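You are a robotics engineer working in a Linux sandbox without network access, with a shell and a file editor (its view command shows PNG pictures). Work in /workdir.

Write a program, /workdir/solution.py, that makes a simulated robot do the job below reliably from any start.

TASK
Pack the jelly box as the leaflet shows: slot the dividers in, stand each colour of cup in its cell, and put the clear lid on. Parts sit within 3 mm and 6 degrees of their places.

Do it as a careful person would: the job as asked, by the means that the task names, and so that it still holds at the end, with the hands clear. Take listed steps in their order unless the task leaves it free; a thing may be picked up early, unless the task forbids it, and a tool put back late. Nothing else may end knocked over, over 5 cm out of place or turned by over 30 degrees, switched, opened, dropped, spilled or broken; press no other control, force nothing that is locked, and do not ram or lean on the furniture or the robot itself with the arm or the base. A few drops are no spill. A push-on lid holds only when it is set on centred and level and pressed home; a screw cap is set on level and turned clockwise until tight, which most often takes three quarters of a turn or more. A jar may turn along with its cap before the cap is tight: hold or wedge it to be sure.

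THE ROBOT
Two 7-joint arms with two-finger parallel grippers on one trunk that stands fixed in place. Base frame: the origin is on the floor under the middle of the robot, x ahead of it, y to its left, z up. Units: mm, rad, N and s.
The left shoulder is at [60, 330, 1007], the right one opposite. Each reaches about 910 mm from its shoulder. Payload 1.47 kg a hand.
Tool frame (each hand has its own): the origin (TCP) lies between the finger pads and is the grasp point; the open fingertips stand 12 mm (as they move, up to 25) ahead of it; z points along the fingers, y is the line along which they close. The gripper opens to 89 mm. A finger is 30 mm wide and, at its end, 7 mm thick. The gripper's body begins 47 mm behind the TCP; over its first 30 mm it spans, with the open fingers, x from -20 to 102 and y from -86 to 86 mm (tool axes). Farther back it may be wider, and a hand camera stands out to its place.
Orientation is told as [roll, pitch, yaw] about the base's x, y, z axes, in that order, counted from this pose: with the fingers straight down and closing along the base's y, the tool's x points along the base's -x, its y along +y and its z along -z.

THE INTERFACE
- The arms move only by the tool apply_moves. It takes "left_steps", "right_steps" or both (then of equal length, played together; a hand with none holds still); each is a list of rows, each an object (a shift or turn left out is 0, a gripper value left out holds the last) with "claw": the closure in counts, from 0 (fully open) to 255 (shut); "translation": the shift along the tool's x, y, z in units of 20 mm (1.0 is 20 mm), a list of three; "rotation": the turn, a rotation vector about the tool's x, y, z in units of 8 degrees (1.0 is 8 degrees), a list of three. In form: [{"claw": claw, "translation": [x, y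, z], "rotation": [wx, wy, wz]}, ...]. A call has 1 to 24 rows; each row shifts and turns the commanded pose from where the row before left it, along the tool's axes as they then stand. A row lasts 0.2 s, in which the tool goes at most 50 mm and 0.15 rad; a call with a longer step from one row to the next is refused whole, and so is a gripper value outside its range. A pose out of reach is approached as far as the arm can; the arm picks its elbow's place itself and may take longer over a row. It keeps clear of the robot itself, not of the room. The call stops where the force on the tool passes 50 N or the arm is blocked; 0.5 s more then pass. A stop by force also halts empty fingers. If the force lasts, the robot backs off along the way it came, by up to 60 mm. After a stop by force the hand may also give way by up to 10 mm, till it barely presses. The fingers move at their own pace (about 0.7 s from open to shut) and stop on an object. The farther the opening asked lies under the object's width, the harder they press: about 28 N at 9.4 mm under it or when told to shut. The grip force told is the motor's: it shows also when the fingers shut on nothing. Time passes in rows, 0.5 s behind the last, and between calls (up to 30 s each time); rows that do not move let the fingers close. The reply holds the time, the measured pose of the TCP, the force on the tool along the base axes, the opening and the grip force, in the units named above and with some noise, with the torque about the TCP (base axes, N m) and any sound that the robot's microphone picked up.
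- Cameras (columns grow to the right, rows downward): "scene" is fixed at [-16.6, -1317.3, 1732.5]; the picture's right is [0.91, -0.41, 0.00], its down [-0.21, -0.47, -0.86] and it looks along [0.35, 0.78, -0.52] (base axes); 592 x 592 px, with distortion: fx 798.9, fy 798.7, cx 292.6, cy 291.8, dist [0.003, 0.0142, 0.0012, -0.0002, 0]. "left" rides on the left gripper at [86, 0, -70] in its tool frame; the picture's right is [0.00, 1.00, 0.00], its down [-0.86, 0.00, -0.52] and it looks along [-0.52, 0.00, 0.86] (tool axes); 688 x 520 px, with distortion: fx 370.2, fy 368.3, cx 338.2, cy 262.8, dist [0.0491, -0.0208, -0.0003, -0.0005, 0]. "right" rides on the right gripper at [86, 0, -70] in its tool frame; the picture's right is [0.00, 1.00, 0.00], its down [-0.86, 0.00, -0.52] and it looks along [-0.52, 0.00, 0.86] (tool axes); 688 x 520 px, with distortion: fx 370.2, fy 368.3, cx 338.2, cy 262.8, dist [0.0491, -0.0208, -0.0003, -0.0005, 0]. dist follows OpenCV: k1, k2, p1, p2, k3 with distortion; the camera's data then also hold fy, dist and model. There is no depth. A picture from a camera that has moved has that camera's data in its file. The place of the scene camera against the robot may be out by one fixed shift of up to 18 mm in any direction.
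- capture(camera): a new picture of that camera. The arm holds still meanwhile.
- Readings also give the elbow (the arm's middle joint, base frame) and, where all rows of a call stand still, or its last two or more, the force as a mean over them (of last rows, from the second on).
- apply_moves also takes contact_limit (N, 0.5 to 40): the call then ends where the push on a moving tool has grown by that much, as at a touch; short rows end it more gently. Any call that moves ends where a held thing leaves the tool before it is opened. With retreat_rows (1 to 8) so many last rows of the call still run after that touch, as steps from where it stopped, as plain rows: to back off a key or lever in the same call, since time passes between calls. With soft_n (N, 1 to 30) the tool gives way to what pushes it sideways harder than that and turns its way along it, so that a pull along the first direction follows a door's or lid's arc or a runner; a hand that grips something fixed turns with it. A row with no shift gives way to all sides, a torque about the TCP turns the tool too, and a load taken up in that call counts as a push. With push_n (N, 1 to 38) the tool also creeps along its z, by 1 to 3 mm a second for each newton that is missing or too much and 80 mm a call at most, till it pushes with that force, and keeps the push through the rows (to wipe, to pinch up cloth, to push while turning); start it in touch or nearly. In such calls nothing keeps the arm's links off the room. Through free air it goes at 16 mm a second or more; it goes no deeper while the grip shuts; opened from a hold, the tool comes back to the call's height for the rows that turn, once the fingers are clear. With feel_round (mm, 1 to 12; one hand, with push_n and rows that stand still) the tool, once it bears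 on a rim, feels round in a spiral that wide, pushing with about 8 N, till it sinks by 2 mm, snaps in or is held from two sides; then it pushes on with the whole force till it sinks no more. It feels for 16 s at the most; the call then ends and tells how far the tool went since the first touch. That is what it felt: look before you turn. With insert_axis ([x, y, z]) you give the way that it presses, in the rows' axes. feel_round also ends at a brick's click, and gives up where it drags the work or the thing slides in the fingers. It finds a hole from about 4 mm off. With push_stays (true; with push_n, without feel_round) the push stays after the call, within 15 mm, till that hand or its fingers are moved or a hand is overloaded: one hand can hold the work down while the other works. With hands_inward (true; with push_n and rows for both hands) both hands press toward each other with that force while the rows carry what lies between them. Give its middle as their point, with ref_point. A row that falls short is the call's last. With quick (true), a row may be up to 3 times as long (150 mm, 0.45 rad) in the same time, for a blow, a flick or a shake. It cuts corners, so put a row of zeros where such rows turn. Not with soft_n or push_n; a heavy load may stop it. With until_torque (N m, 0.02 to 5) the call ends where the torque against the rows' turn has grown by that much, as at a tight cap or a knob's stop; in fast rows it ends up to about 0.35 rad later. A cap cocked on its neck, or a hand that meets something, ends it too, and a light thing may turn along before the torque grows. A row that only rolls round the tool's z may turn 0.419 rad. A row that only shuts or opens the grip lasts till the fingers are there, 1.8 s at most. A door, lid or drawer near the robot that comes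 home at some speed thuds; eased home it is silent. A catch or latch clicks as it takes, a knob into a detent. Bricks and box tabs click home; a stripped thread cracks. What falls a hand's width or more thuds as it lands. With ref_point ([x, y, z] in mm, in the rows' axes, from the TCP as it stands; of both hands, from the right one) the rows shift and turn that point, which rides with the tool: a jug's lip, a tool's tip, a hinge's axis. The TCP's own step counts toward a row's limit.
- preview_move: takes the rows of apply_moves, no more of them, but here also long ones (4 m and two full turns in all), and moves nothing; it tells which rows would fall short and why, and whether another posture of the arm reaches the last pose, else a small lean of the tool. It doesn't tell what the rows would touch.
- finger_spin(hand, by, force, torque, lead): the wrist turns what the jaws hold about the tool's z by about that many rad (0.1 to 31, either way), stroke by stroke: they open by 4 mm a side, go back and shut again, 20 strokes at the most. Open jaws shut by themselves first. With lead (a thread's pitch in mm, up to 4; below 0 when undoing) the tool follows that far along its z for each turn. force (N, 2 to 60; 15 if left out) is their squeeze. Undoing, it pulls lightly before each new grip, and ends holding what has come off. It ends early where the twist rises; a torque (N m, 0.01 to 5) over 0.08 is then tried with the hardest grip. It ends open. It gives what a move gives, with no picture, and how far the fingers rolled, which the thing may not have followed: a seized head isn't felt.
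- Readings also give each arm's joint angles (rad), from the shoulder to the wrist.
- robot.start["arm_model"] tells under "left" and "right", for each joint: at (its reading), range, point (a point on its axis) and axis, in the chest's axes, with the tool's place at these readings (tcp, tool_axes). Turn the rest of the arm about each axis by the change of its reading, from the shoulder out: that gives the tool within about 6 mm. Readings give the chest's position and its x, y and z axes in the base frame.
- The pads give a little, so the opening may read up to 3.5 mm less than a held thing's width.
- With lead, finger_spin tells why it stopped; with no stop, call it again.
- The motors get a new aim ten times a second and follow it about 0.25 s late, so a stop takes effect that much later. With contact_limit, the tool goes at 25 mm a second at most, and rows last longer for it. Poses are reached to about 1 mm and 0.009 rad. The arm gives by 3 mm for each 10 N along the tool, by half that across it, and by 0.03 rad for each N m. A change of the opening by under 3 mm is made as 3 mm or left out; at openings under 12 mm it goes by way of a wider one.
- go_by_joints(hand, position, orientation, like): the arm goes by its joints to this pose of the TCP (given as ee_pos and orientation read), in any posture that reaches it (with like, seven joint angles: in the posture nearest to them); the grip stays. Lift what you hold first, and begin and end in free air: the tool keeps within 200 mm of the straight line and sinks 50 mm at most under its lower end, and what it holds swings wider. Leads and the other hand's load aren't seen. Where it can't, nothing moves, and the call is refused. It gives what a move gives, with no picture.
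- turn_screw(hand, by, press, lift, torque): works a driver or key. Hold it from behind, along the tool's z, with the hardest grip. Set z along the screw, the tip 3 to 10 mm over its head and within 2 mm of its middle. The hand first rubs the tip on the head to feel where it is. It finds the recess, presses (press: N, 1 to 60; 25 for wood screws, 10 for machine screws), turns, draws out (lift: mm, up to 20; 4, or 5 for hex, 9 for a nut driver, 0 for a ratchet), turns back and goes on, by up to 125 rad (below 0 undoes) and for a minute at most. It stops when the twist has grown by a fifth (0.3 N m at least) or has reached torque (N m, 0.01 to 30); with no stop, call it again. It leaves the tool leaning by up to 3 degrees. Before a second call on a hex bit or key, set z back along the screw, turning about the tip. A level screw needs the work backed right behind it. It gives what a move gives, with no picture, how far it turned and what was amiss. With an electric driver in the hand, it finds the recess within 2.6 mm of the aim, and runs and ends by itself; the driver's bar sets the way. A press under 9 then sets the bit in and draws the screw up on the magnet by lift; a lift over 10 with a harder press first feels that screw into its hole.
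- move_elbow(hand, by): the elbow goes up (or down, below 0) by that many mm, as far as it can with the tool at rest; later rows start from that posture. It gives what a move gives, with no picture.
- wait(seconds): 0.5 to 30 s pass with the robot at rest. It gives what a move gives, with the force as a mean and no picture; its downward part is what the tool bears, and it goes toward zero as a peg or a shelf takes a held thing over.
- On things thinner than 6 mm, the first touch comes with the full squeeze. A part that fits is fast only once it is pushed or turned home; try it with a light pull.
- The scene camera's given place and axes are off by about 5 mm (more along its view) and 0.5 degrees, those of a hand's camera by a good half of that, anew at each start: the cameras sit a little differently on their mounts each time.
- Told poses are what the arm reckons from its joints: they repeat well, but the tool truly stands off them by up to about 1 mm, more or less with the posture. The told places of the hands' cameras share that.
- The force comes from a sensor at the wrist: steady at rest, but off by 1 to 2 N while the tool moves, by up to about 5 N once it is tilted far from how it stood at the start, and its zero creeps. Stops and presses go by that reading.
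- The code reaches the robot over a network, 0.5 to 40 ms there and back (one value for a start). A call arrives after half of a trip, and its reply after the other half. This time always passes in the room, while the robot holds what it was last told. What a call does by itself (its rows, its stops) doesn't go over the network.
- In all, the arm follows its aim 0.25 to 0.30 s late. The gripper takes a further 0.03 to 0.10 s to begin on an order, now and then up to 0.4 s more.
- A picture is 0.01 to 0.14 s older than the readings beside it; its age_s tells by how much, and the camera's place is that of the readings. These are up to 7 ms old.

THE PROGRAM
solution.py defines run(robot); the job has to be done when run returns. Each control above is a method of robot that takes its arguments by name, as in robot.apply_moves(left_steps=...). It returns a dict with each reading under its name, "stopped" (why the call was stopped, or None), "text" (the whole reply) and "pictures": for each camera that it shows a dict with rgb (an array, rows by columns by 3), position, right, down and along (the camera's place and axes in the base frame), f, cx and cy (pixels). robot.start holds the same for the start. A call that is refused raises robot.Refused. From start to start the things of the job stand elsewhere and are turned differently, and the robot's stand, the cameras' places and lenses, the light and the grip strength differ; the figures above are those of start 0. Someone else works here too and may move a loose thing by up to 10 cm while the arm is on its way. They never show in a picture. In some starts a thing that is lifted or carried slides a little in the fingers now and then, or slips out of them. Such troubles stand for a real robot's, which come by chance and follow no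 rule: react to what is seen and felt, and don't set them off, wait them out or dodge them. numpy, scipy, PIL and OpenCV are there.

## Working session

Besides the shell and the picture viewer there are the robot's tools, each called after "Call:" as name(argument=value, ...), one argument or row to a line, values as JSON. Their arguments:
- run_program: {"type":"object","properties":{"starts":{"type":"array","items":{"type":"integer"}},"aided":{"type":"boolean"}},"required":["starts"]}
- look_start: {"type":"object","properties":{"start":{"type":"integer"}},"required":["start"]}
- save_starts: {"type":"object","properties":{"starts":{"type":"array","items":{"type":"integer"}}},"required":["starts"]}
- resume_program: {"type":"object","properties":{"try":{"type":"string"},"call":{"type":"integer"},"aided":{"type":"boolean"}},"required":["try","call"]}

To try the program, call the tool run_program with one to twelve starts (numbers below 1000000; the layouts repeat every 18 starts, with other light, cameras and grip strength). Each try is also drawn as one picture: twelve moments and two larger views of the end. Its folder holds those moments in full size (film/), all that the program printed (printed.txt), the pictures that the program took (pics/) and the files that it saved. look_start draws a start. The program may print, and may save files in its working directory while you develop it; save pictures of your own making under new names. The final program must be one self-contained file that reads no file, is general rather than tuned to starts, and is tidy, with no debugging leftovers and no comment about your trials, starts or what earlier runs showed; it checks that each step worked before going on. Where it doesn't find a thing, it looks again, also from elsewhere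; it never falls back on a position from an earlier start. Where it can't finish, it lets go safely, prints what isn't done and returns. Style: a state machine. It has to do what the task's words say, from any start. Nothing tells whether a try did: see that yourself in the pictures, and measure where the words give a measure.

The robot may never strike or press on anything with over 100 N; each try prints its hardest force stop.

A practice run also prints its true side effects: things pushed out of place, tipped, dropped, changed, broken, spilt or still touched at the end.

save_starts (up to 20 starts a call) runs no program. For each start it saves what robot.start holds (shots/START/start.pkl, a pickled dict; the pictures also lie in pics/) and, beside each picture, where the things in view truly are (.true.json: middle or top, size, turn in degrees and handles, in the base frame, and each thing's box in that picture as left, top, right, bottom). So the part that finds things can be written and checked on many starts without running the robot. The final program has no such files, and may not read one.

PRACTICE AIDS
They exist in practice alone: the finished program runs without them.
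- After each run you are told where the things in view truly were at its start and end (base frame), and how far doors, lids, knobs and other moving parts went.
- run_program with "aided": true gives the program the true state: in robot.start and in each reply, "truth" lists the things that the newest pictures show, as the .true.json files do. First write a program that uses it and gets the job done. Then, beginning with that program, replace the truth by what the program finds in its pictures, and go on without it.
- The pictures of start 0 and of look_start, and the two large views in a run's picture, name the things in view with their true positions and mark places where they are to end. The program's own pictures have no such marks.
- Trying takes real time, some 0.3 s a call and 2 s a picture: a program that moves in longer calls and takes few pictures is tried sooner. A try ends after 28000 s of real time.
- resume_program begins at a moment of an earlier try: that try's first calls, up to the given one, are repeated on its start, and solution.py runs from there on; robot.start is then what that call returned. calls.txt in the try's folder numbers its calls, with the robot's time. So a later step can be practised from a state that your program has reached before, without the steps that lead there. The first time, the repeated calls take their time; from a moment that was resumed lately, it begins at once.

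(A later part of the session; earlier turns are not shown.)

```bash
cd /workdir && wc -l runs/007_start0/log.txt && head -120 runs/007_start0/log.txt | cut -c1-230
```

```text
239 runs/007_start0/log.txt
0 == survey p0 cpu1
72 == find_table p24 cpu2
72 table 765.50 [624.2  17.2 765.5] 0.41
72 == calibrate_cameras p24 cpu13
107 cal [627.8  16.6 770. ] [0.9 1.  1.  1.  0.9 0.8 0.8] [ 0.5 -2.3 -5.4]
120 touch True 773.33 [-0.2 -0.2  0.4]
122 cal [627.8  16.6 769.3] [1.  1.  1.  1.  0.9 0.8 0.8] [-0.1 -0.2  0.5]
156 cal [628.7  16.6 769.3] [0.9 1.  1.  1.  0.9 0.9 1. ] [0.  0.8 5.3]
156 == recognise p38 cpu22
156 lon 0.85 0.85
156 sho 1.00 0.93
156 pur [(0, 0.92), (0, 0.85)]
156 gre [(0, 0.96), (0, 0.89), (180, 0.0)]
156 ora [(0, 0.66), (0, 0.17), (0, 0.06)]
156 red [(0, 0.95), (0, 0.95), (84, 0.56)]
156 world lon[ 1.   1.1 -0.1] sho[0.7 0.8 0.7] lid[ 0.6  0.3 -0.3] pur[2.  2.  0.3] pur[1.  2.  0.3] gre[1.  0.  0.3] gre[3.  1.  0.3] ora[0.  0.  0.3] red[-1.   1.   0.3] red[-1.   1.   0.3]
156 == choose p38 cpu67
156 == inspect p38 cpu67
196 fit long divider p39 [101  90] [112  90] moved [ 0.2  0.8 -0.4] [-0.  -0.  -0.1] err[ 0.2  1.3 -0.5] tilt 0/0 yaw-0.1
196 == grasp p40 cpu68
202 fit long divider p40 [101  90  99] [112  90 106] moved [-0.5 -0.3  0.8] [-0.  0.  0.] err[0.5 0.8 0.2] tilt 0/0 yaw-0.1
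208 grip long divider right cost 0 11 [-0.1  0.1  0.1] 2.30 25.00 
212 == carry p41 cpu68
217 held long divider p41 [31] [38] moved [ 1.2 -0.1 -0.1] [ 0.   0.2 -0. ] err[ 0.7  2.3 -0.2] tilt 0/0 yaw-0.1
217 fit box p41 [235] [251] moved [-0.7 -0.9 -0. ] [0.  0.  0.1] err[0.8 0.  0.3] tilt 0/0 yaw-0.1
217 == align p42 cpu68
221 held long divider p42 [34] [36] moved [-0.4 -0.  -0.1] [0.  0.2 0. ] err[1.1 1.9 0.2] tilt 0/0 yaw-0.0
221 fit box p42 [192] [228] moved [-0.3  0.2 -0. ] [ 0.  0. -0.] err[ 0.6 -0.3  0.3] tilt 0/0 yaw-0.2
224 == set_down p43 cpu68
226 down 23.50 [0.1 0.5] [-0.5  0.4  1.6] [-0.23, -0.04, -0.03] True
228 == align p43 cpu68
232 held long divider p43 [33] [36] moved [-0.6 -0.  -0.1] [0.  0.2 0. ] err[ 1.2  0.7 -0.1] tilt 0/0 yaw-0.0
232 fit box p43 [196] [226] moved [-0.1 -0.3 -0. ] [0.  0.  0.1] err[ 0.9 -0.4  0.3] tilt 0/0 yaw-0.1
234 == set_down p44 cpu69
241 down -0.70 [-0.2  0.7] [0.1 0.  0.7] [-0.08, 0.02, 0.0] True
242 press -0.90 [0.2 0.4 3.2]
242 == let_go p44 cpu69
246 == verify p44 cpu69
253 fit box p45 [303] [314] moved [ 0.1  0.3 -0. ] [0.  0.  0.4] err[0.6 0.7 0.3] tilt 0/0 yaw0.3
253 fit box p45 [168] [176] moved [-0.4 -0.1 -0. ] [ 0.  0. -0.] err[0.7 0.3 0.3] tilt 0/0 yaw0.3
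253 fit long divider p45 [94 86] [112  90] moved [-0.5 -0.2  0.4] [-0.  -0.4  0.2] err[1.1 0.1 0.7] tilt 0/0 yaw0.2
253 seat long divider [-0.2 -0.4  0.4] [0.1 0.4]
253 == choose p46 cpu69
253 == inspect p46 cpu69
261 fit short divider p47 [60 54] [60 54] moved [-1.2 -0.2  0.1] [ 0.  -0.4 -0.1] err[ 0.9 -0.4  0.8] tilt 0/0 yaw0.1
261 == grasp p48 cpu70
263 fit short divider p48 [60 54 54] [60 54 54] moved [ 0.1  0.1 -0.4] [-0.  0. -0.] err[ 0.8 -0.3  0.4] tilt 0/0 yaw0.1
270 grip short divider right cost 10 29 [-0.5 -0.  -0.2] 2.30 24.90 
273 == carry p49 cpu70
277 held short divider p49 [20] [36] moved [ 0.  -0.1 -0. ] [-0.   0.   0.1] err[ 0.8 -0.5  0.7] tilt 0/1 yaw0.3
277 fit box p49 [195] [222] moved [ 0.5  0.3 -0. ] [0.  0.  0.3] err[0.5 0.8 0.3] tilt 0/0 yaw0.5
277 == align p50 cpu70
281 held short divider p50 [35] [36] moved [ 0.1 -0.2 -0.1] [-0.   0.1 -0. ] err[ 0.3 -0.1 -0.7] tilt 0/0 yaw-0.5
281 fit box p50 [204] [232] moved [-0.1 -0.1 -0. ] [ 0.   0.  -0.4] err[0.6 0.7 0.3] tilt 0/0 yaw0.2
284 == set_down p51 cpu70
286 down 21.90 [ 0.6 -0.1] [-0.3  0.1  0. ] [-0.01, -0.03, 0.01] True
288 == align p51 cpu70
292 held short divider p51 [33] [36] moved [-0.  -0.  -0.1] [-0.  0. -0.] err[ 0.7 -0.2  0.3] tilt 0/1 yaw0.0
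292 fit box p51 [175] [239] moved [ 0.4 -0.3 -0. ] [0.  0.  0.1] err[0.9 0.1 0.3] tilt 0/0 yaw0.3
295 == set_down p52 cpu70
298 down 11.70 [ 0.2 -0. ] [-0.5  0.2  0. ] [-0.03, -0.06, 0.01] True
300 == align p52 cpu70
304 held short divider p52 [33] [36] moved [-0.  -0.  -0.1] [0. 0. 0.] err[ 0.8 -0.6 -0.7] tilt 0/1 yaw-0.6
304 fit box p52 [179] [228] moved [ 0.2 -0.  -0. ] [ 0.   0.  -0.2] err[0.9 0.2 0.3] tilt 0/0 yaw0.1
307 == set_down p53 cpu71
313 down 0.10 [-0.6  0.4] [-0.2  0.4  0.3] [-0.07, 0.0, 0.02] True
314 press 0.10 [-1.3 -0.6  5. ]
314 == let_go p53 cpu71
318 == verify p53 cpu71
325 fit box p54 [156] [170] moved [ 0.5  1.3 -0. ] [0.  0.  0.1] err[ 1.6 -0.3  0.3] tilt 0/0 yaw0.3
325 fit box p54 [295] [312] moved [ 0.   0.5 -0. ] [ 0.  0. -0.] err[ 1.  -0.2  0.3] tilt 0/0 yaw0.2
325 fit short divider p54 [52 54] [60 54] moved [-0.5  0.7  0. ] [0.  0.4 0.5] err[ 1.1 -0.1  0.4] tilt 0/0 yaw-0.4
325 seat short divider [-0.  -0.1  0. ] [0.4 0.4]
325 == choose p55 cpu71
325 == recover p55 cpu71
325 == survey p55 cpu71
396 == recognise p77 cpu72
396 sho 0.93 0.98
396 sho 0.90 0.44
396 sho 0.89 0.99
396 sho 0.77 0.69
396 pur [(0, 0.97), (0, 0.82)]
396 gre [(0, 1.0), (0, 0.92), (0, 0.0)]
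396 ora [(0, 0.65), (0, 0.16), (0, 0.02)]
396 red [(0, 1.0), (0, 0.92), (84, 0.46)]
396 world lon[ 0.2 -0.4  0.7] sho[ 0.9 -0.1  0.4] sho[1.4 0.1 1.1] sho[1.3 0.2 1.1] sho[141.1 289.6  -1.1] lid[0.3 0.3 0.5] pur[ 1.  -1.   0.3] pur[ 2.  -1.   0.3] gre[1.  0.  0.3] gre[0.  1.  0.3] ora[0.  0.  0.3] red[-1.   1.   
396 == choose p77 cpu111
396 == inspect p77 cpu112
445 fit short divider p78 [60 54] [60 54] moved [-0.3  0.8 -0.9] [ 0.  -0.3 -0. ] err[ 0.6 -0.1  0.2] tilt 0/0 yaw0.1
445 == grasp p79 cpu113
447 fit short divider p79 [54 54 54] [60 54 54] moved [ 0.1  0.  -0.1] [ 0.  -0.3 -0.1] err[0.5 0.  0.1] tilt 1/0 yaw0.0
454 grip short divider right cost 0 13 [-1.1 -0.3  0.2] 2.30 24.50 
457 == carry p80 cpu113
467 held short divider p80 [30] [36] moved [-1.5 -0.2 -0. ] [ 0.  0. -0.] err[ 3.8  0.1 -0.3] tilt 0/1 yaw-0.0
467 fit box p80 [232] [256] moved [ 0.1 -0.5 -0. ] [ 0.   0.  -0.1] err[ 1.3 -0.1  0.3] tilt 0/0 yaw0.1
467 == align p81 cpu113
471 held short divider p81 [30] [36] moved [-0.  -0.1 -0. ] [ 0. -0.  0.] err[4.5 0.3 0.1] tilt 0/1 yaw-0.5
471 fit box p81 [142] [214] moved [ 0.5 -0.4 -0. ] [0. 0. 0.] err[1.7 0.3 0.3] tilt 0/0 yaw0.2
472 == set_down p82 cpu114
475 down 22.80 [0.8 0. ] [ 0.  -0.1  0.1] [0.01, -0.01, 0.01] True
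476 == align p82 cpu114
480 held short divider p82 [30] [36] moved [-0.  -0.  -0.1] [-0.  0.  0.] err[ 4.4 -0.1 -0.5] tilt 0/1 yaw-0.4
480 fit box p82 [158] [212] moved [-0.3  0.5 -0. ] [ 0.   0.  -0.2] err[1.2 0.1 0.3] tilt 0/0 yaw0.0
481 == set_down p83 cpu114
483 down 23.30 [0.9 0. ] [0.1 0.1 0.3] [-0.01, 0.03, 0.01] True
485 == align p83 cpu114
488 held short divider p83 [31] [36] moved [-0.  -0.  -0.1] [0. 0. 0.] err[ 3.4  0.2 -0.4] tilt 0/1 yaw0.1
488 fit box p83 [130] [212] moved [-0.1  0.7 -0. ] [ 0.   0.  -0.1] err[0.6 0.  0.3] tilt 0/0 yaw-0.1
491 == set_down p84 cpu114
494 down 24.20 [-0.2 -0.2] [0.2 0.2 0.6] [-0.05, 0.09, 0.01] True
495 == align p84 cpu114
499 held short divider p84 [32] [36] moved [-0.   0.  -0.1] [-0.  0.  0.] err[ 4.3 -0.3 -0.8] tilt 0/1 yaw0.2
499 fit box p84 [157] [214] moved [-0.1 -0.2 -0. ] [0. 0. 0.] err[ 0.8 -0.1  0.3] tilt 0/0 yaw-0.1
502 == set_down p85 cpu114
504 down 22.50 [-0.2  0. ] [ 0.6  0.2 -0.1] [-0.01, 0.03, -0.01] True
506 == align p85 cpu114
510 held short divider p85 [32] [36] moved [ 0.  -0.  -0.1] [0. 0. 0.] err[ 4.  -0.4 -1.2] tilt 0/2 yaw0.1
510 fit box p85 [162] [212] moved [-0.3  0.7 -0. ] [ 0.   0.  -0.3] err[1.1 0.6 0.3] tilt 0/0 yaw-0.3
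513 == set_down p86 cpu114
515 down 24.00 [-0.5 -0. ] [0.6 0.7 0.8] [0.0, 0.12, 0.0] True
```

```bash
cd /workdir && wc -l dev/*.py && cat dev/p1_core.py dev/p2_picture.py
```

```text
   38 dev/base.py
    5 dev/build.py
   38 dev/exp_util.py
   43 dev/load.py
   11 dev/mont.py
  146 dev/p1_core.py
  106 dev/p2_picture.py
  175 dev/p3_fit.py
   60 dev/p4_stereo.py
  301 dev/p5_things.py
  158 dev/p6_find.py
  165 dev/p7_arm.py
  134 dev/p8_plan.py
  408 dev/p9_job.py
    7 dev/show.py
   38 dev/trace.py
 1833 total
import cv2
import numpy as np
from scipy import ndimage
from scipy.spatial.transform import Rotation

UP = np.array([0.0, 0.0, 1.0])
TOOL_DOWN = np.diag([-1.0, 1.0, -1.0])
CORNERS = np.array(np.meshgrid([-1, 1], [-1, 1], [-1, 1])).reshape(3, -1).T


class Setback(Exception):
    """A step went wrong in a way that calls for a fresh look at the table."""


# ---------------------------------------------------------------- rigid poses

def turn(vector):
    """Rotation matrix of a rotation vector."""
    return Rotation.from_rotvec(np.array(vector, float)).as_matrix()


def turn_vector(matrix):
    return Rotation.from_matrix(matrix).as_rotvec()


def frame(position=(0, 0, 0), axes=None):
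    """4 x 4 pose from a position and a matrix of axes."""
    pose = np.eye(4)
    pose[:3, 3] = position
    if axes is not None:
        pose[:3, :3] = axes
    return pose


def flat(x, y, z, yaw=0.0):
    """Pose of a thing that stands level."""
    return frame((x, y, z), turn(UP * yaw))


def inverse(pose):
    return frame(-pose[:3, :3].T @ pose[:3, 3], pose[:3, :3].T)


def carry(pose, points):
    """Points of a pose's own frame, in the outer frame."""
    return np.asarray(points, float) @ pose[:3, :3].T + pose[:3, 3]


def shifted(pose, by):
    return frame(pose[:3, 3] + by, pose[:3, :3])


def twist(six):
    """Pose from a shift and a rotation vector."""
    return frame(six[:3], turn(six[3:6]))


def yaw_of(pose):
    return np.arctan2(pose[1, 0], pose[0, 0])


def wrap(angle, period=2 * np.pi):
    return (angle + period / 2) % period - period / 2


def gap_between(a, b):
    """Distance (mm) and angle (rad) between two poses."""
    return np.linalg.norm(a[:3, 3] - b[:3, 3]), np.linalg.norm(turn_vector(a[:3, :3].T @ b[:3, :3]))


def pointing(yaw, lean=0.0):
    """Tool axes: fingers down, turned by yaw, leaning so that the camera's side rises (lean > 0)."""
    return turn(UP * yaw) @ turn([0, lean, 0]) @ TOOL_DOWN


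# ---------------------------------------------------------------- the arm's joints

class Linkage:
    """Forward and inverse kinematics of one arm, for many postures at once."""

    def __init__(self, model, chest):
        self.zero = np.array(model["at"])
        self.low, self.high = np.array(model["range"]).T
        self.points = carry(chest, model["point"])
        self.axes = np.array(model["axis"]) @ chest[:3, :3].T
        self.axes /= np.linalg.norm(self.axes, axis=1, keepdims=True)
        self.tool = chest @ frame(model["tcp"], Rotation.from_matrix(np.array(model["tool_axes"]).T).as_matrix())
        self.cross = np.array([np.cross(np.eye(3), axis) for axis in self.axes])
        self.shoulder = self.points[0]

    def forward(self, joints):
        """Tool poses, and each joint's point and axis."""
        joints = np.atleast_2d(joints)
        count = len(joints)
        axes, origin = np.tile(np.eye(3), (count, 1, 1)), np.zeros((count, 3))
        points, lines = np.zeros((count, 7, 3)), np.zeros((count, 7, 3))
        for j in range(7):
            points[:, j] = axes @ self.points[j] + origin
            lines[:, j] = axes @ self.axes[j]
            angle = (joints[:, j] - self.zero[j])[:, None, None]
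            k = self.cross[j]
            axes = axes @ (np.eye(3) + np.sin(angle) * k + (1 - np.cos(angle)) * (k @ k))
            origin = points[:, j] - axes @ self.points[j]
        poses = np.tile(np.eye(4), (count, 1, 1))
        poses[:, :3, :3] = axes @ self.tool[:3, :3]
        poses[:, :3, 3] = axes @ self.tool[:3, 3] + origin
        return poses, points, lines

    def solve(self, poses, seeds=None, margin=0.15):
        """Elbow-up postures for tool poses, and whether each reaches its pose."""
        poses = np.array(poses).reshape(-1, 4, 4)
        joints = self._seeds(poses) if seeds is None else np.array(np.broadcast_to(seeds, (len(poses), 7)))
        low, high = self.low + margin, self.high - margin
        low[3] = 0.55
        for step in range(30):
            error, jacobian = self._error(joints, poses)
            pull = np.zeros_like(joints)
            if seeds is None and step < 20:
                pull[:, 2] = -0.3 * joints[:, 2]
            for _ in range(2):
                rest = error - np.einsum("nij,nj->ni", jacobian, pull)
                normal = jacobian @ jacobian.transpose(0, 2, 1) + 25.0 * np.eye(6)
                change = pull + np.einsum("nij,ni->nj", jacobian, np.linalg.solve(normal, rest[..., None])[..., 0])
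                pinned = ((joints <= low) & (change < 0)) | ((joints >= high) & (change > 0))
                if not pinned.any():
                    break
                jacobian = jacobian * ~pinned[:, None, :]
            change /= np.maximum(1.0, np.abs(change).max(1, keepdims=True) / 0.4)
            joints = np.clip(joints + change, low, high)
        return joints, np.linalg.norm(self._error(joints, poses)[0], axis=1) < 1.0

    def _error(self, joints, poses):
        now, points, lines = self.forward(joints)
        spin = turn_vector(poses[:, :3, :3] @ now[:, :3, :3].transpose(0, 2, 1))
        error = np.hstack([poses[:, :3, 3] - now[:, :3, 3], 200.0 * spin])
        jacobian = np.concatenate([np.cross(lines, now[:, None, :3, 3] - points), 200.0 * lines], axis=2)
        return error, jacobian.transpose(0, 2, 1)

    def _seeds(self, poses):
        wrist = poses[:, :3, 3] - 247.0 * poses[:, :3, 2] - self.shoulder
        joints = np.tile([0.0, 0.2, 0.0, 1.7, 0.0, 1.25, 0.0], (len(poses), 1))
        joints[:, 0] = self.axes[0, 2] * np.arctan2(wrist[:, 1], wrist[:, 0])
        now, _, lines = self.forward(joints)
        have, want = now[:, :3, 1], poses[:, :3, 1]
        joints[:, 6] = np.arctan2(np.sum(np.cross(have, want) * lines[:, 6], 1), np.sum(have * want, 1))
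        return joints


# ---------------------------------------------------------------- pictures

class Camera:
    """What is known of a hand's camera: its pose on the hand and the gains that undo its colour cast."""

    def __init__(self, mount):
        self.mount, self.gains = mount, np.ones(3, np.float32)


class Picture:
    """One picture of a hand's camera, with the hand's pose and opening at that moment."""

    def __init__(self, data, camera, tool, opening):
        self.rgb = np.asarray(data["rgb"])[..., :3]
        self.focal = np.array([data["f"], data.get("fy", data["f"])], float)
        self.centre = np.array([data["cx"], data["cy"]], float)
        self.dist = np.array(data.get("dist", np.zeros(5)), float)
        self.size = np.array(self.rgb.shape[1::-1])
        self.camera, self.tool, self.opening = camera, tool, opening
        self.smooth = cv2.GaussianBlur(self.rgb.astype(np.float32), (0, 0), 0.7)
        self.fingers = finger_mask(self)

    @staticmethod
    def told_pose(data):
        axes = np.array([data["right"], data["down"], data["along"]], float).T
        return frame(data["position"], Rotation.from_matrix(axes).as_matrix())

    @property
    def eye(self):
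        return self.tool @ self.camera.mount

    def project(self, points, eye=None):
        """Pixels of points; those behind or far beside the camera land off the picture."""
        local = carry(inverse(self.eye if eye is None else eye), points)
        depth = np.maximum(local[..., 2], 1e-3)
        x, y = np.clip(local[..., 0] / depth, -1.5, 1.5), np.clip(local[..., 1] / depth, -1.5, 1.5)
        k1, k2, p1, p2, k3 = self.dist
        r = x * x + y * y
        gain = 1 + r * (k1 + r * (k2 + r * k3))
        u = x * gain + 2 * p1 * x * y + p2 * (r + 2 * x * x)
        v = y * gain + p1 * (r + 2 * y * y) + 2 * p2 * x * y
        pixels = np.stack([u, v], -1) * self.focal + self.centre
        pixels[local[..., 2] < 5] = -1e4
        return pixels

    def matrix(self):
        return np.array([[self.focal[0], 0, self.centre[0]], [0, self.focal[1], self.centre[1]], [0, 0, 1]])

    def within(self, pixels, border=2):
        return np.all((pixels >= border) & (pixels <= self.size - 1 - border), axis=-1)

    def shows(self, pixels):
        """Which pixels lie in the picture and beside the fingers."""
        columns, rows = np.clip(pixels, 0, self.size - 1).astype(int).T
        return self.within(pixels) & (self.fingers[rows, columns] == 0)

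    def colours(self, pixels):
        """Balanced colours at pixels (an array of any shape that ends in 2)."""
        spots = np.asarray(pixels, np.float32).reshape(-1, 2)
        padded = np.zeros((len(spots) // 512 * 512 + 512, 2), np.float32)
        padded[:len(spots)] = spots
        values = cv2.remap(self.smooth, padded.reshape(-1, 512, 2), None, cv2.INTER_LINEAR,
                           borderMode=cv2.BORDER_REPLICATE)
        return values.reshape(-1, 3)[:len(spots)].reshape(pixels.shape[:-1] + (3,)) * self.camera.gains


def finger_mask(picture):
    mask = np.zeros(picture.rgb.shape[:2], np.uint8)
    for middle, half in finger_blocks(picture.opening, 5.0):
        pixels = picture.project(carry(picture.tool @ middle, CORNERS * half))
        cv2.fillConvexPoly(mask, cv2.convexHull(pixels.astype(np.int32)), 1)
    return mask


# ---------------------------------------------------------------- colours

BOARD_TINT = np.array([1.17, 1.0, 0.79])
# hue and its spread in degrees, and the saturations between which the likeness rises from 0 to 1
HUES = {"red": (-3, 12, 0.2, 0.45), "orange": (27, 9, 0.45, 0.65), "green": (122, 35, 0.1, 0.3),
        "purple": (277, 22, 0.1, 0.3), "blue": (222, 20, 0.15, 0.4), "yellow": (46, 7, 0.4, 0.55),
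        "brown": (33, 14, 0.12, 0.22)}


def ramp(values, zero, one):
    return np.clip((values - zero) / (one - zero), 0, 1)


def likeness(colours, name):
    """How much colours are like a named one, from 0 to 1."""
    red, green, blue = np.moveaxis(colours, -1, 0)
    across, along = (green - blue) * 0.866, red - (green + blue) / 2
    saturation = np.hypot(across, along) / (colours.max(-1) + 10)
    hue, spread, pale, full = HUES[name]
    off = np.abs(wrap(np.degrees(np.arctan2(across, along)) - hue, 360))
    return ramp(off, 1.7 * spread, spread) * ramp(saturation, pale, full)


def blueness(colours):
    """It stays the same in light and shade."""
    return np.clip(np.log((colours[..., 2] + 12) / (colours[..., 0] + 12)), -0.4, 0.5)


def whiteness(colours):
    return np.log(colours.min(-1) + 12)
```

```bash
cd /workdir && cat dev/p3_fit.py dev/p4_stereo.py
```

```text
# ---------------------------------------------------------------- fitting outlines to pictures

def block(x, y, z, pose=None):
    """A solid block from its three spans: (pose of its middle, half sizes)."""
    spans = np.array([x, y, z], float)
    return (np.eye(4) if pose is None else pose) @ frame(spans.mean(1)), np.abs(spans[:, 1] - spans[:, 0]) / 2


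def placed(pose, blocks):
    return [(pose @ middle, half) for middle, half in blocks]


def behind(blocks, eye, points, through=False):
    """Which points are hidden from the eye by a block (through: or have one behind them)."""
    hit = np.zeros(len(points), bool)
    for middle, half in blocks:
        back = inverse(middle)
        start = carry(back, eye)
        way = carry(back, points) - start
        way[np.abs(way) < 1e-9] = 1e-9
        one, two = (-half - start) / way, (half - start) / way
        enter, leave = np.minimum(one, two).max(1), np.maximum(one, two).min(1)
        hit |= (enter < leave) & (leave > 0) & (through | (enter < 0.995))
    return hit


def block_outline(blocks, eye, spacing=4.0):
    """Points, tangents and outward directions along the common silhouette of some blocks."""
    points, tangents, outward = [], [], []
    for middle, half in blocks:
        local = carry(inverse(middle), eye)
        for along in range(3):
            i, j = (along + 1) % 3, (along + 2) % 3
            count = max(2, int(2 * half[along] / spacing))
            for si, sj in ((1, 1), (1, -1), (-1, 1), (-1, -1)):
                if (si * local[i] > half[i]) == (sj * local[j] > half[j]):
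                    continue
                edge, out = np.zeros((count, 3)), np.zeros(3)
                edge[:, along] = ((np.arange(count) + 0.5) / count * 2 - 1) * half[along]
                edge[:, i], edge[:, j], out[i], out[j] = si * half[i], sj * half[j], si, sj
                points.append(carry(middle, edge))
                tangents.append(np.tile(middle[:3, along], (count, 1)))
                outward.append(np.tile(middle[:3, :3] @ out, (count, 1)))
    points, tangents, outward = np.vstack(points), np.vstack(tangents), np.vstack(outward)
    aside = np.cross(points - eye, tangents)
    aside *= (np.sign(np.sum(aside * outward, 1)) / (np.linalg.norm(aside, axis=1) + 1e-9))[:, None]
    free = ~behind(blocks, eye, points + 0.1 * aside, True) & ~behind(blocks, eye, points + 1.5 * aside, True)
    return points[free], tangents[free], aside[free]


def outline_in(picture, thing, pose, hiding, border):
    """The parts of a thing's outline that a picture shows: cue, points (own frame), pixels and their normals."""
    eye = picture.eye[:3, 3]
    covers = list(hiding) + placed(picture.tool, finger_blocks(picture.opening, border))
    for cue, (points, tangents, outward) in thing.outlines(carry(inverse(pose), eye)):
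        pixels, ahead, outside = [picture.project(carry(pose, points + 0.2 * way)) for way in (0, tangents, outward)]
        normals = (ahead - pixels)[:, ::-1] * [1, -1]
        normals *= (np.sign(np.sum(normals * (outside - pixels), 1)) / (np.linalg.norm(normals, axis=1) + 1e-9))[:, None]
        seen = picture.within(pixels, 5) & ~behind(covers, eye, carry(pose, points))
        if seen.any():
            yield cue, points[seen], pixels[seen], normals[seen]


def best_shift(pictures, thing, pose, shifts, width, hiding=()):
    """Tries shifts of a pose. Gives the one with the most contrast along the outline, and that from 0 to 1."""
    total, count = np.zeros(len(shifts)), 0
    for picture in pictures:
        for cue, points, _, normals in outline_in(picture, thing, pose, hiding, 2.0):
            pixels = picture.project(carry(pose, points) + shifts[:, None])
            contrast = cue(picture.colours(pixels - width * normals)) - cue(picture.colours(pixels + width * normals))
            total += np.clip(contrast / 0.25, -0.5, 1).sum(1)
            count += len(points)
    return shifted(pose, shifts[total.argmax()]), total.max() / max(count, 30)


def grid(reach, step, heights=(0,)):
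    steps = np.arange(-int(reach / step), int(reach / step) + 1) * step
    return np.stack(np.meshgrid(steps, steps, heights), -1).reshape(-1, 3).astype(float)


def find_edges(picture, pixels, normals, cue, reach):
    """Looks along each normal for the fall of the cue. Gives the edges' pixels, and which were found."""
    def profile(offsets):
        return picture.colours(pixels[:, None] + normals[:, None] * offsets[..., None])

    steps = np.arange(-reach - 1.5, reach + 1.6, 0.5)
    values = cue(profile(np.tile(steps, (len(pixels), 1))))
    fall = values[:, :-6] - values[:, 6:]
    best = (fall * (1 - 0.4 * (steps[3:-3] / reach) ** 2)).argmax(1)
    found = fall[np.arange(len(best)), best] > 0.1
    offset = steps[3:-3][best]
    for _ in range(2):
        colours = profile(offset[:, None] + np.linspace(-2, 2, 9))
        step = colours[:, 0] - colours[:, -1]
        share = np.einsum("nkc,nc->nk", colours - colours[:, -1:], step) / (np.sum(step * step, 1)[:, None] + 1e-6)
        offset = offset + np.clip((share.sum(1) - 4.5) / 2, -1, 1)
    return pixels + normals * offset[:, None], found


class Fit:
    """A fitted pose; for each picture, how many outline points are in view and how many lie on an edge."""

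    def __init__(self, pose, seen, hits):
        self.pose, self.seen, self.hits = pose, np.array(seen), np.array(hits)
        self.share = self.hits.sum() / max(self.seen.sum(), 20)


def match_edges(picture, thing, pose, reach, hiding):
    """Outline points of a thing with the edges found for them, and how many were looked for."""
    matches, count = [(np.zeros((0, 3)), np.zeros((0, 2)), np.zeros((0, 2)))], 0
    for cue, points, pixels, normals in outline_in(picture, thing, pose, hiding, 1.0 + reach / 4):
        edges, found = find_edges(picture, pixels, normals, cue, reach)
        matches.append((points[found], edges[found], normals[found]))
        count += len(points)
    return [np.vstack(part) for part in zip(*matches)], count


def fit_outline(pictures, thing, pose, slack, reaches, hiding=(), mount_slack=np.zeros(6), starts=None):
    """Moves a pose till the thing's outline lies on the pictures' edges.

    slack: how far each of the six freedoms may plausibly be off (mm, degrees; 0 holds it).
    reaches: how far to look for the edges in each round (pixels).
    mount_slack: the slack of the camera's mount, which is corrected along with the pose.
    starts: for each picture, the pose near which the first round looks for the edges.
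    A last freedom takes up how much wider or narrower than they are things look."""
    slack = np.r_[slack, mount_slack, 0.5].astype(float)
    slack[[3, 4, 5, 9, 10, 11]] *= np.pi / 180
    free, state = np.flatnonzero(slack), np.zeros(13)
    mounts = [picture.camera.mount for picture in pictures]

    def misses(values):
        now, tweak = pose @ twist(values), twist(values[6:])
        return [np.sum((picture.project(carry(now, points), picture.tool @ mount @ tweak) - pixels) * normals, 1)
                + values[12] for picture, mount, (points, pixels, normals) in zip(pictures, mounts, matches)]

    for reach in reaches:
        near, starts = starts or [pose @ twist(state)] * len(pictures), None
        matches, counts = zip(*[match_edges(picture, thing, at, reach, hiding) for picture, at in zip(pictures, near)])
        miss = np.concatenate(misses(state))
        if len(miss) < 8:
            break
        slopes = np.stack([np.concatenate(misses(state + 1e-3 * slack * (np.arange(13) == k))) - miss for k in free], 1) * 1e3
        change = np.zeros(len(free))
        for scale in np.geomspace(reach / 2, max(reach / 8, 0.4), 6):
            weights = 1 / (1 + ((miss + slopes @ change) / scale) ** 2) ** 2 / (3 * scale) ** 2
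            normal = slopes.T @ (slopes * weights[:, None]) + np.eye(len(free))
            change = -np.linalg.solve(normal, slopes.T @ (weights * miss) + state[free] / slack[free])
        state[free] += change * slack[free]
        for picture, mount in zip(pictures, mounts):
            picture.camera.mount = mount @ twist(state[6:])
    result = Fit(pose @ twist(state), counts, [np.sum(np.abs(miss) < 1.3) for miss in misses(state)])
    result.state = state; result.matches = matches; result.miss = misses(state)  # DEV
    return result


# ---------------------------------------------------------------- the hand's shape

def tip_reach(opening):
    """How far the fingertips stand ahead of the TCP: they swing forward as they close."""
    return np.sqrt(55.0 ** 2 - (opening / 2 - 9.0) ** 2) - 30.0


def finger_blocks(opening, grow=0.0):
    tip, inner = tip_reach(opening), opening / 2
    blocks = []
    for side in (-1, 1):
        blocks.append(block((-15 - grow, 15 + grow), (side * (inner - grow), side * (inner + 7 + grow)),
                            (tip - 40, tip + grow)))
        blocks.append(block((-15 - grow, 15 + grow), (side * (inner - grow), side * (inner + 14 + grow)),
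                            (tip - 52, tip - 18 + grow)))
        blocks.append(block((-19 - grow, 19 + grow), (side * min(inner, 10), side * (max(inner, 25) + 30 + grow)),
                            (-70, tip - 44 + grow)))
    return blocks


# ---------------------------------------------------------------- heights from pairs of pictures

class DepthMap:
    """Depth from two pictures taken a step apart along the picture's rows."""

    def __init__(self, first, second):
        self.picture = first
        step = inverse(second.eye) @ first.eye
        size = tuple(int(n) for n in first.size)
        turn_a, turn_b, lens_a, lens_b, _, _, _ = cv2.stereoRectify(
            first.matrix(), first.dist, second.matrix(), second.dist, size,
            step[:3, :3].copy(), step[:3, 3].copy(), alpha=0)
        images, fingers = [], []
        for picture, axes, lens in ((first, turn_a, lens_a), (second, turn_b, lens_b)):
            u, v = cv2.initUndistortRectifyMap(picture.matrix(), picture.dist, axes, lens, size, cv2.CV_32FC1)
            images.append(cv2.copyMakeBorder(cv2.remap(picture.rgb, u, v, cv2.INTER_LINEAR), 0, 0, 112, 0, 0))
            fingers.append(cv2.remap(picture.fingers, u, v, cv2.INTER_NEAREST) > 0)
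        matcher = cv2.StereoSGBM_create(0, 112, 5, 600, 2400, 1, 31, 12, 150, 1, cv2.STEREO_SGBM_MODE_HH)
        shift = matcher.compute(*images)[:, 112:] / 16.0
        rows, columns = np.indices(shift.shape)
        other = np.round(columns - shift).astype(int)
        valid = (shift > 5) & (other > 2) & ~fingers[0] & ~fingers[1][rows, np.clip(other, 0, size[0] - 1)]
        self.focal, self.centre = lens_a[0, 0], lens_a[:2, 2]
        self.depth = np.where(valid, abs(lens_b[0, 3]) / np.maximum(shift, 1), np.nan)
        self.unturn = frame(axes=turn_a.T)

    def points(self):
        rows, columns = np.nonzero(np.isfinite(self.depth))
        depth = self.depth[rows, columns]
        local = np.c_[(np.c_[columns, rows] - self.centre) / self.focal * depth[:, None], depth]
        return carry(self.picture.eye @ self.unturn, local[::2])

    def lead(self, points):
        """How far each point stands in front of what this map sees there (nan where it sees nothing)."""
        local = carry(inverse(self.picture.eye @ self.unturn), points)
        pixels = np.round(local[:, :2] / np.maximum(local[:, 2:], 1) * self.focal + self.centre).astype(int)
        inside = self.picture.within(pixels, 0)
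        lead = np.full(len(points), np.nan)
        lead[inside] = self.depth[pixels[inside, 1], pixels[inside, 0]] - local[inside, 2]
        return lead


def table_level(points):
    """The commonest height among points within the arms' reach."""
    heights = points[(points[:, 2] > 400) & (points[:, 0] < 1000), 2]
    counts, edges = np.histogram(heights, np.arange(400, 1100, 2))
    return edges[ndimage.gaussian_filter1d(counts.astype(float), 3).argmax()] + 1


def agreed_points(maps):
    """The points of all depth maps that another map confirms and that few see through."""
    kept = []
    for one in maps:
        points = one.points()
        leads = np.array([other.lead(points) for other in maps if other is not one])
        confirmed, refuted = (np.abs(leads) < 10).sum(0), (leads > 25).sum(0)
        kept.append(points[confirmed > refuted])
    return np.vstack(kept)
```

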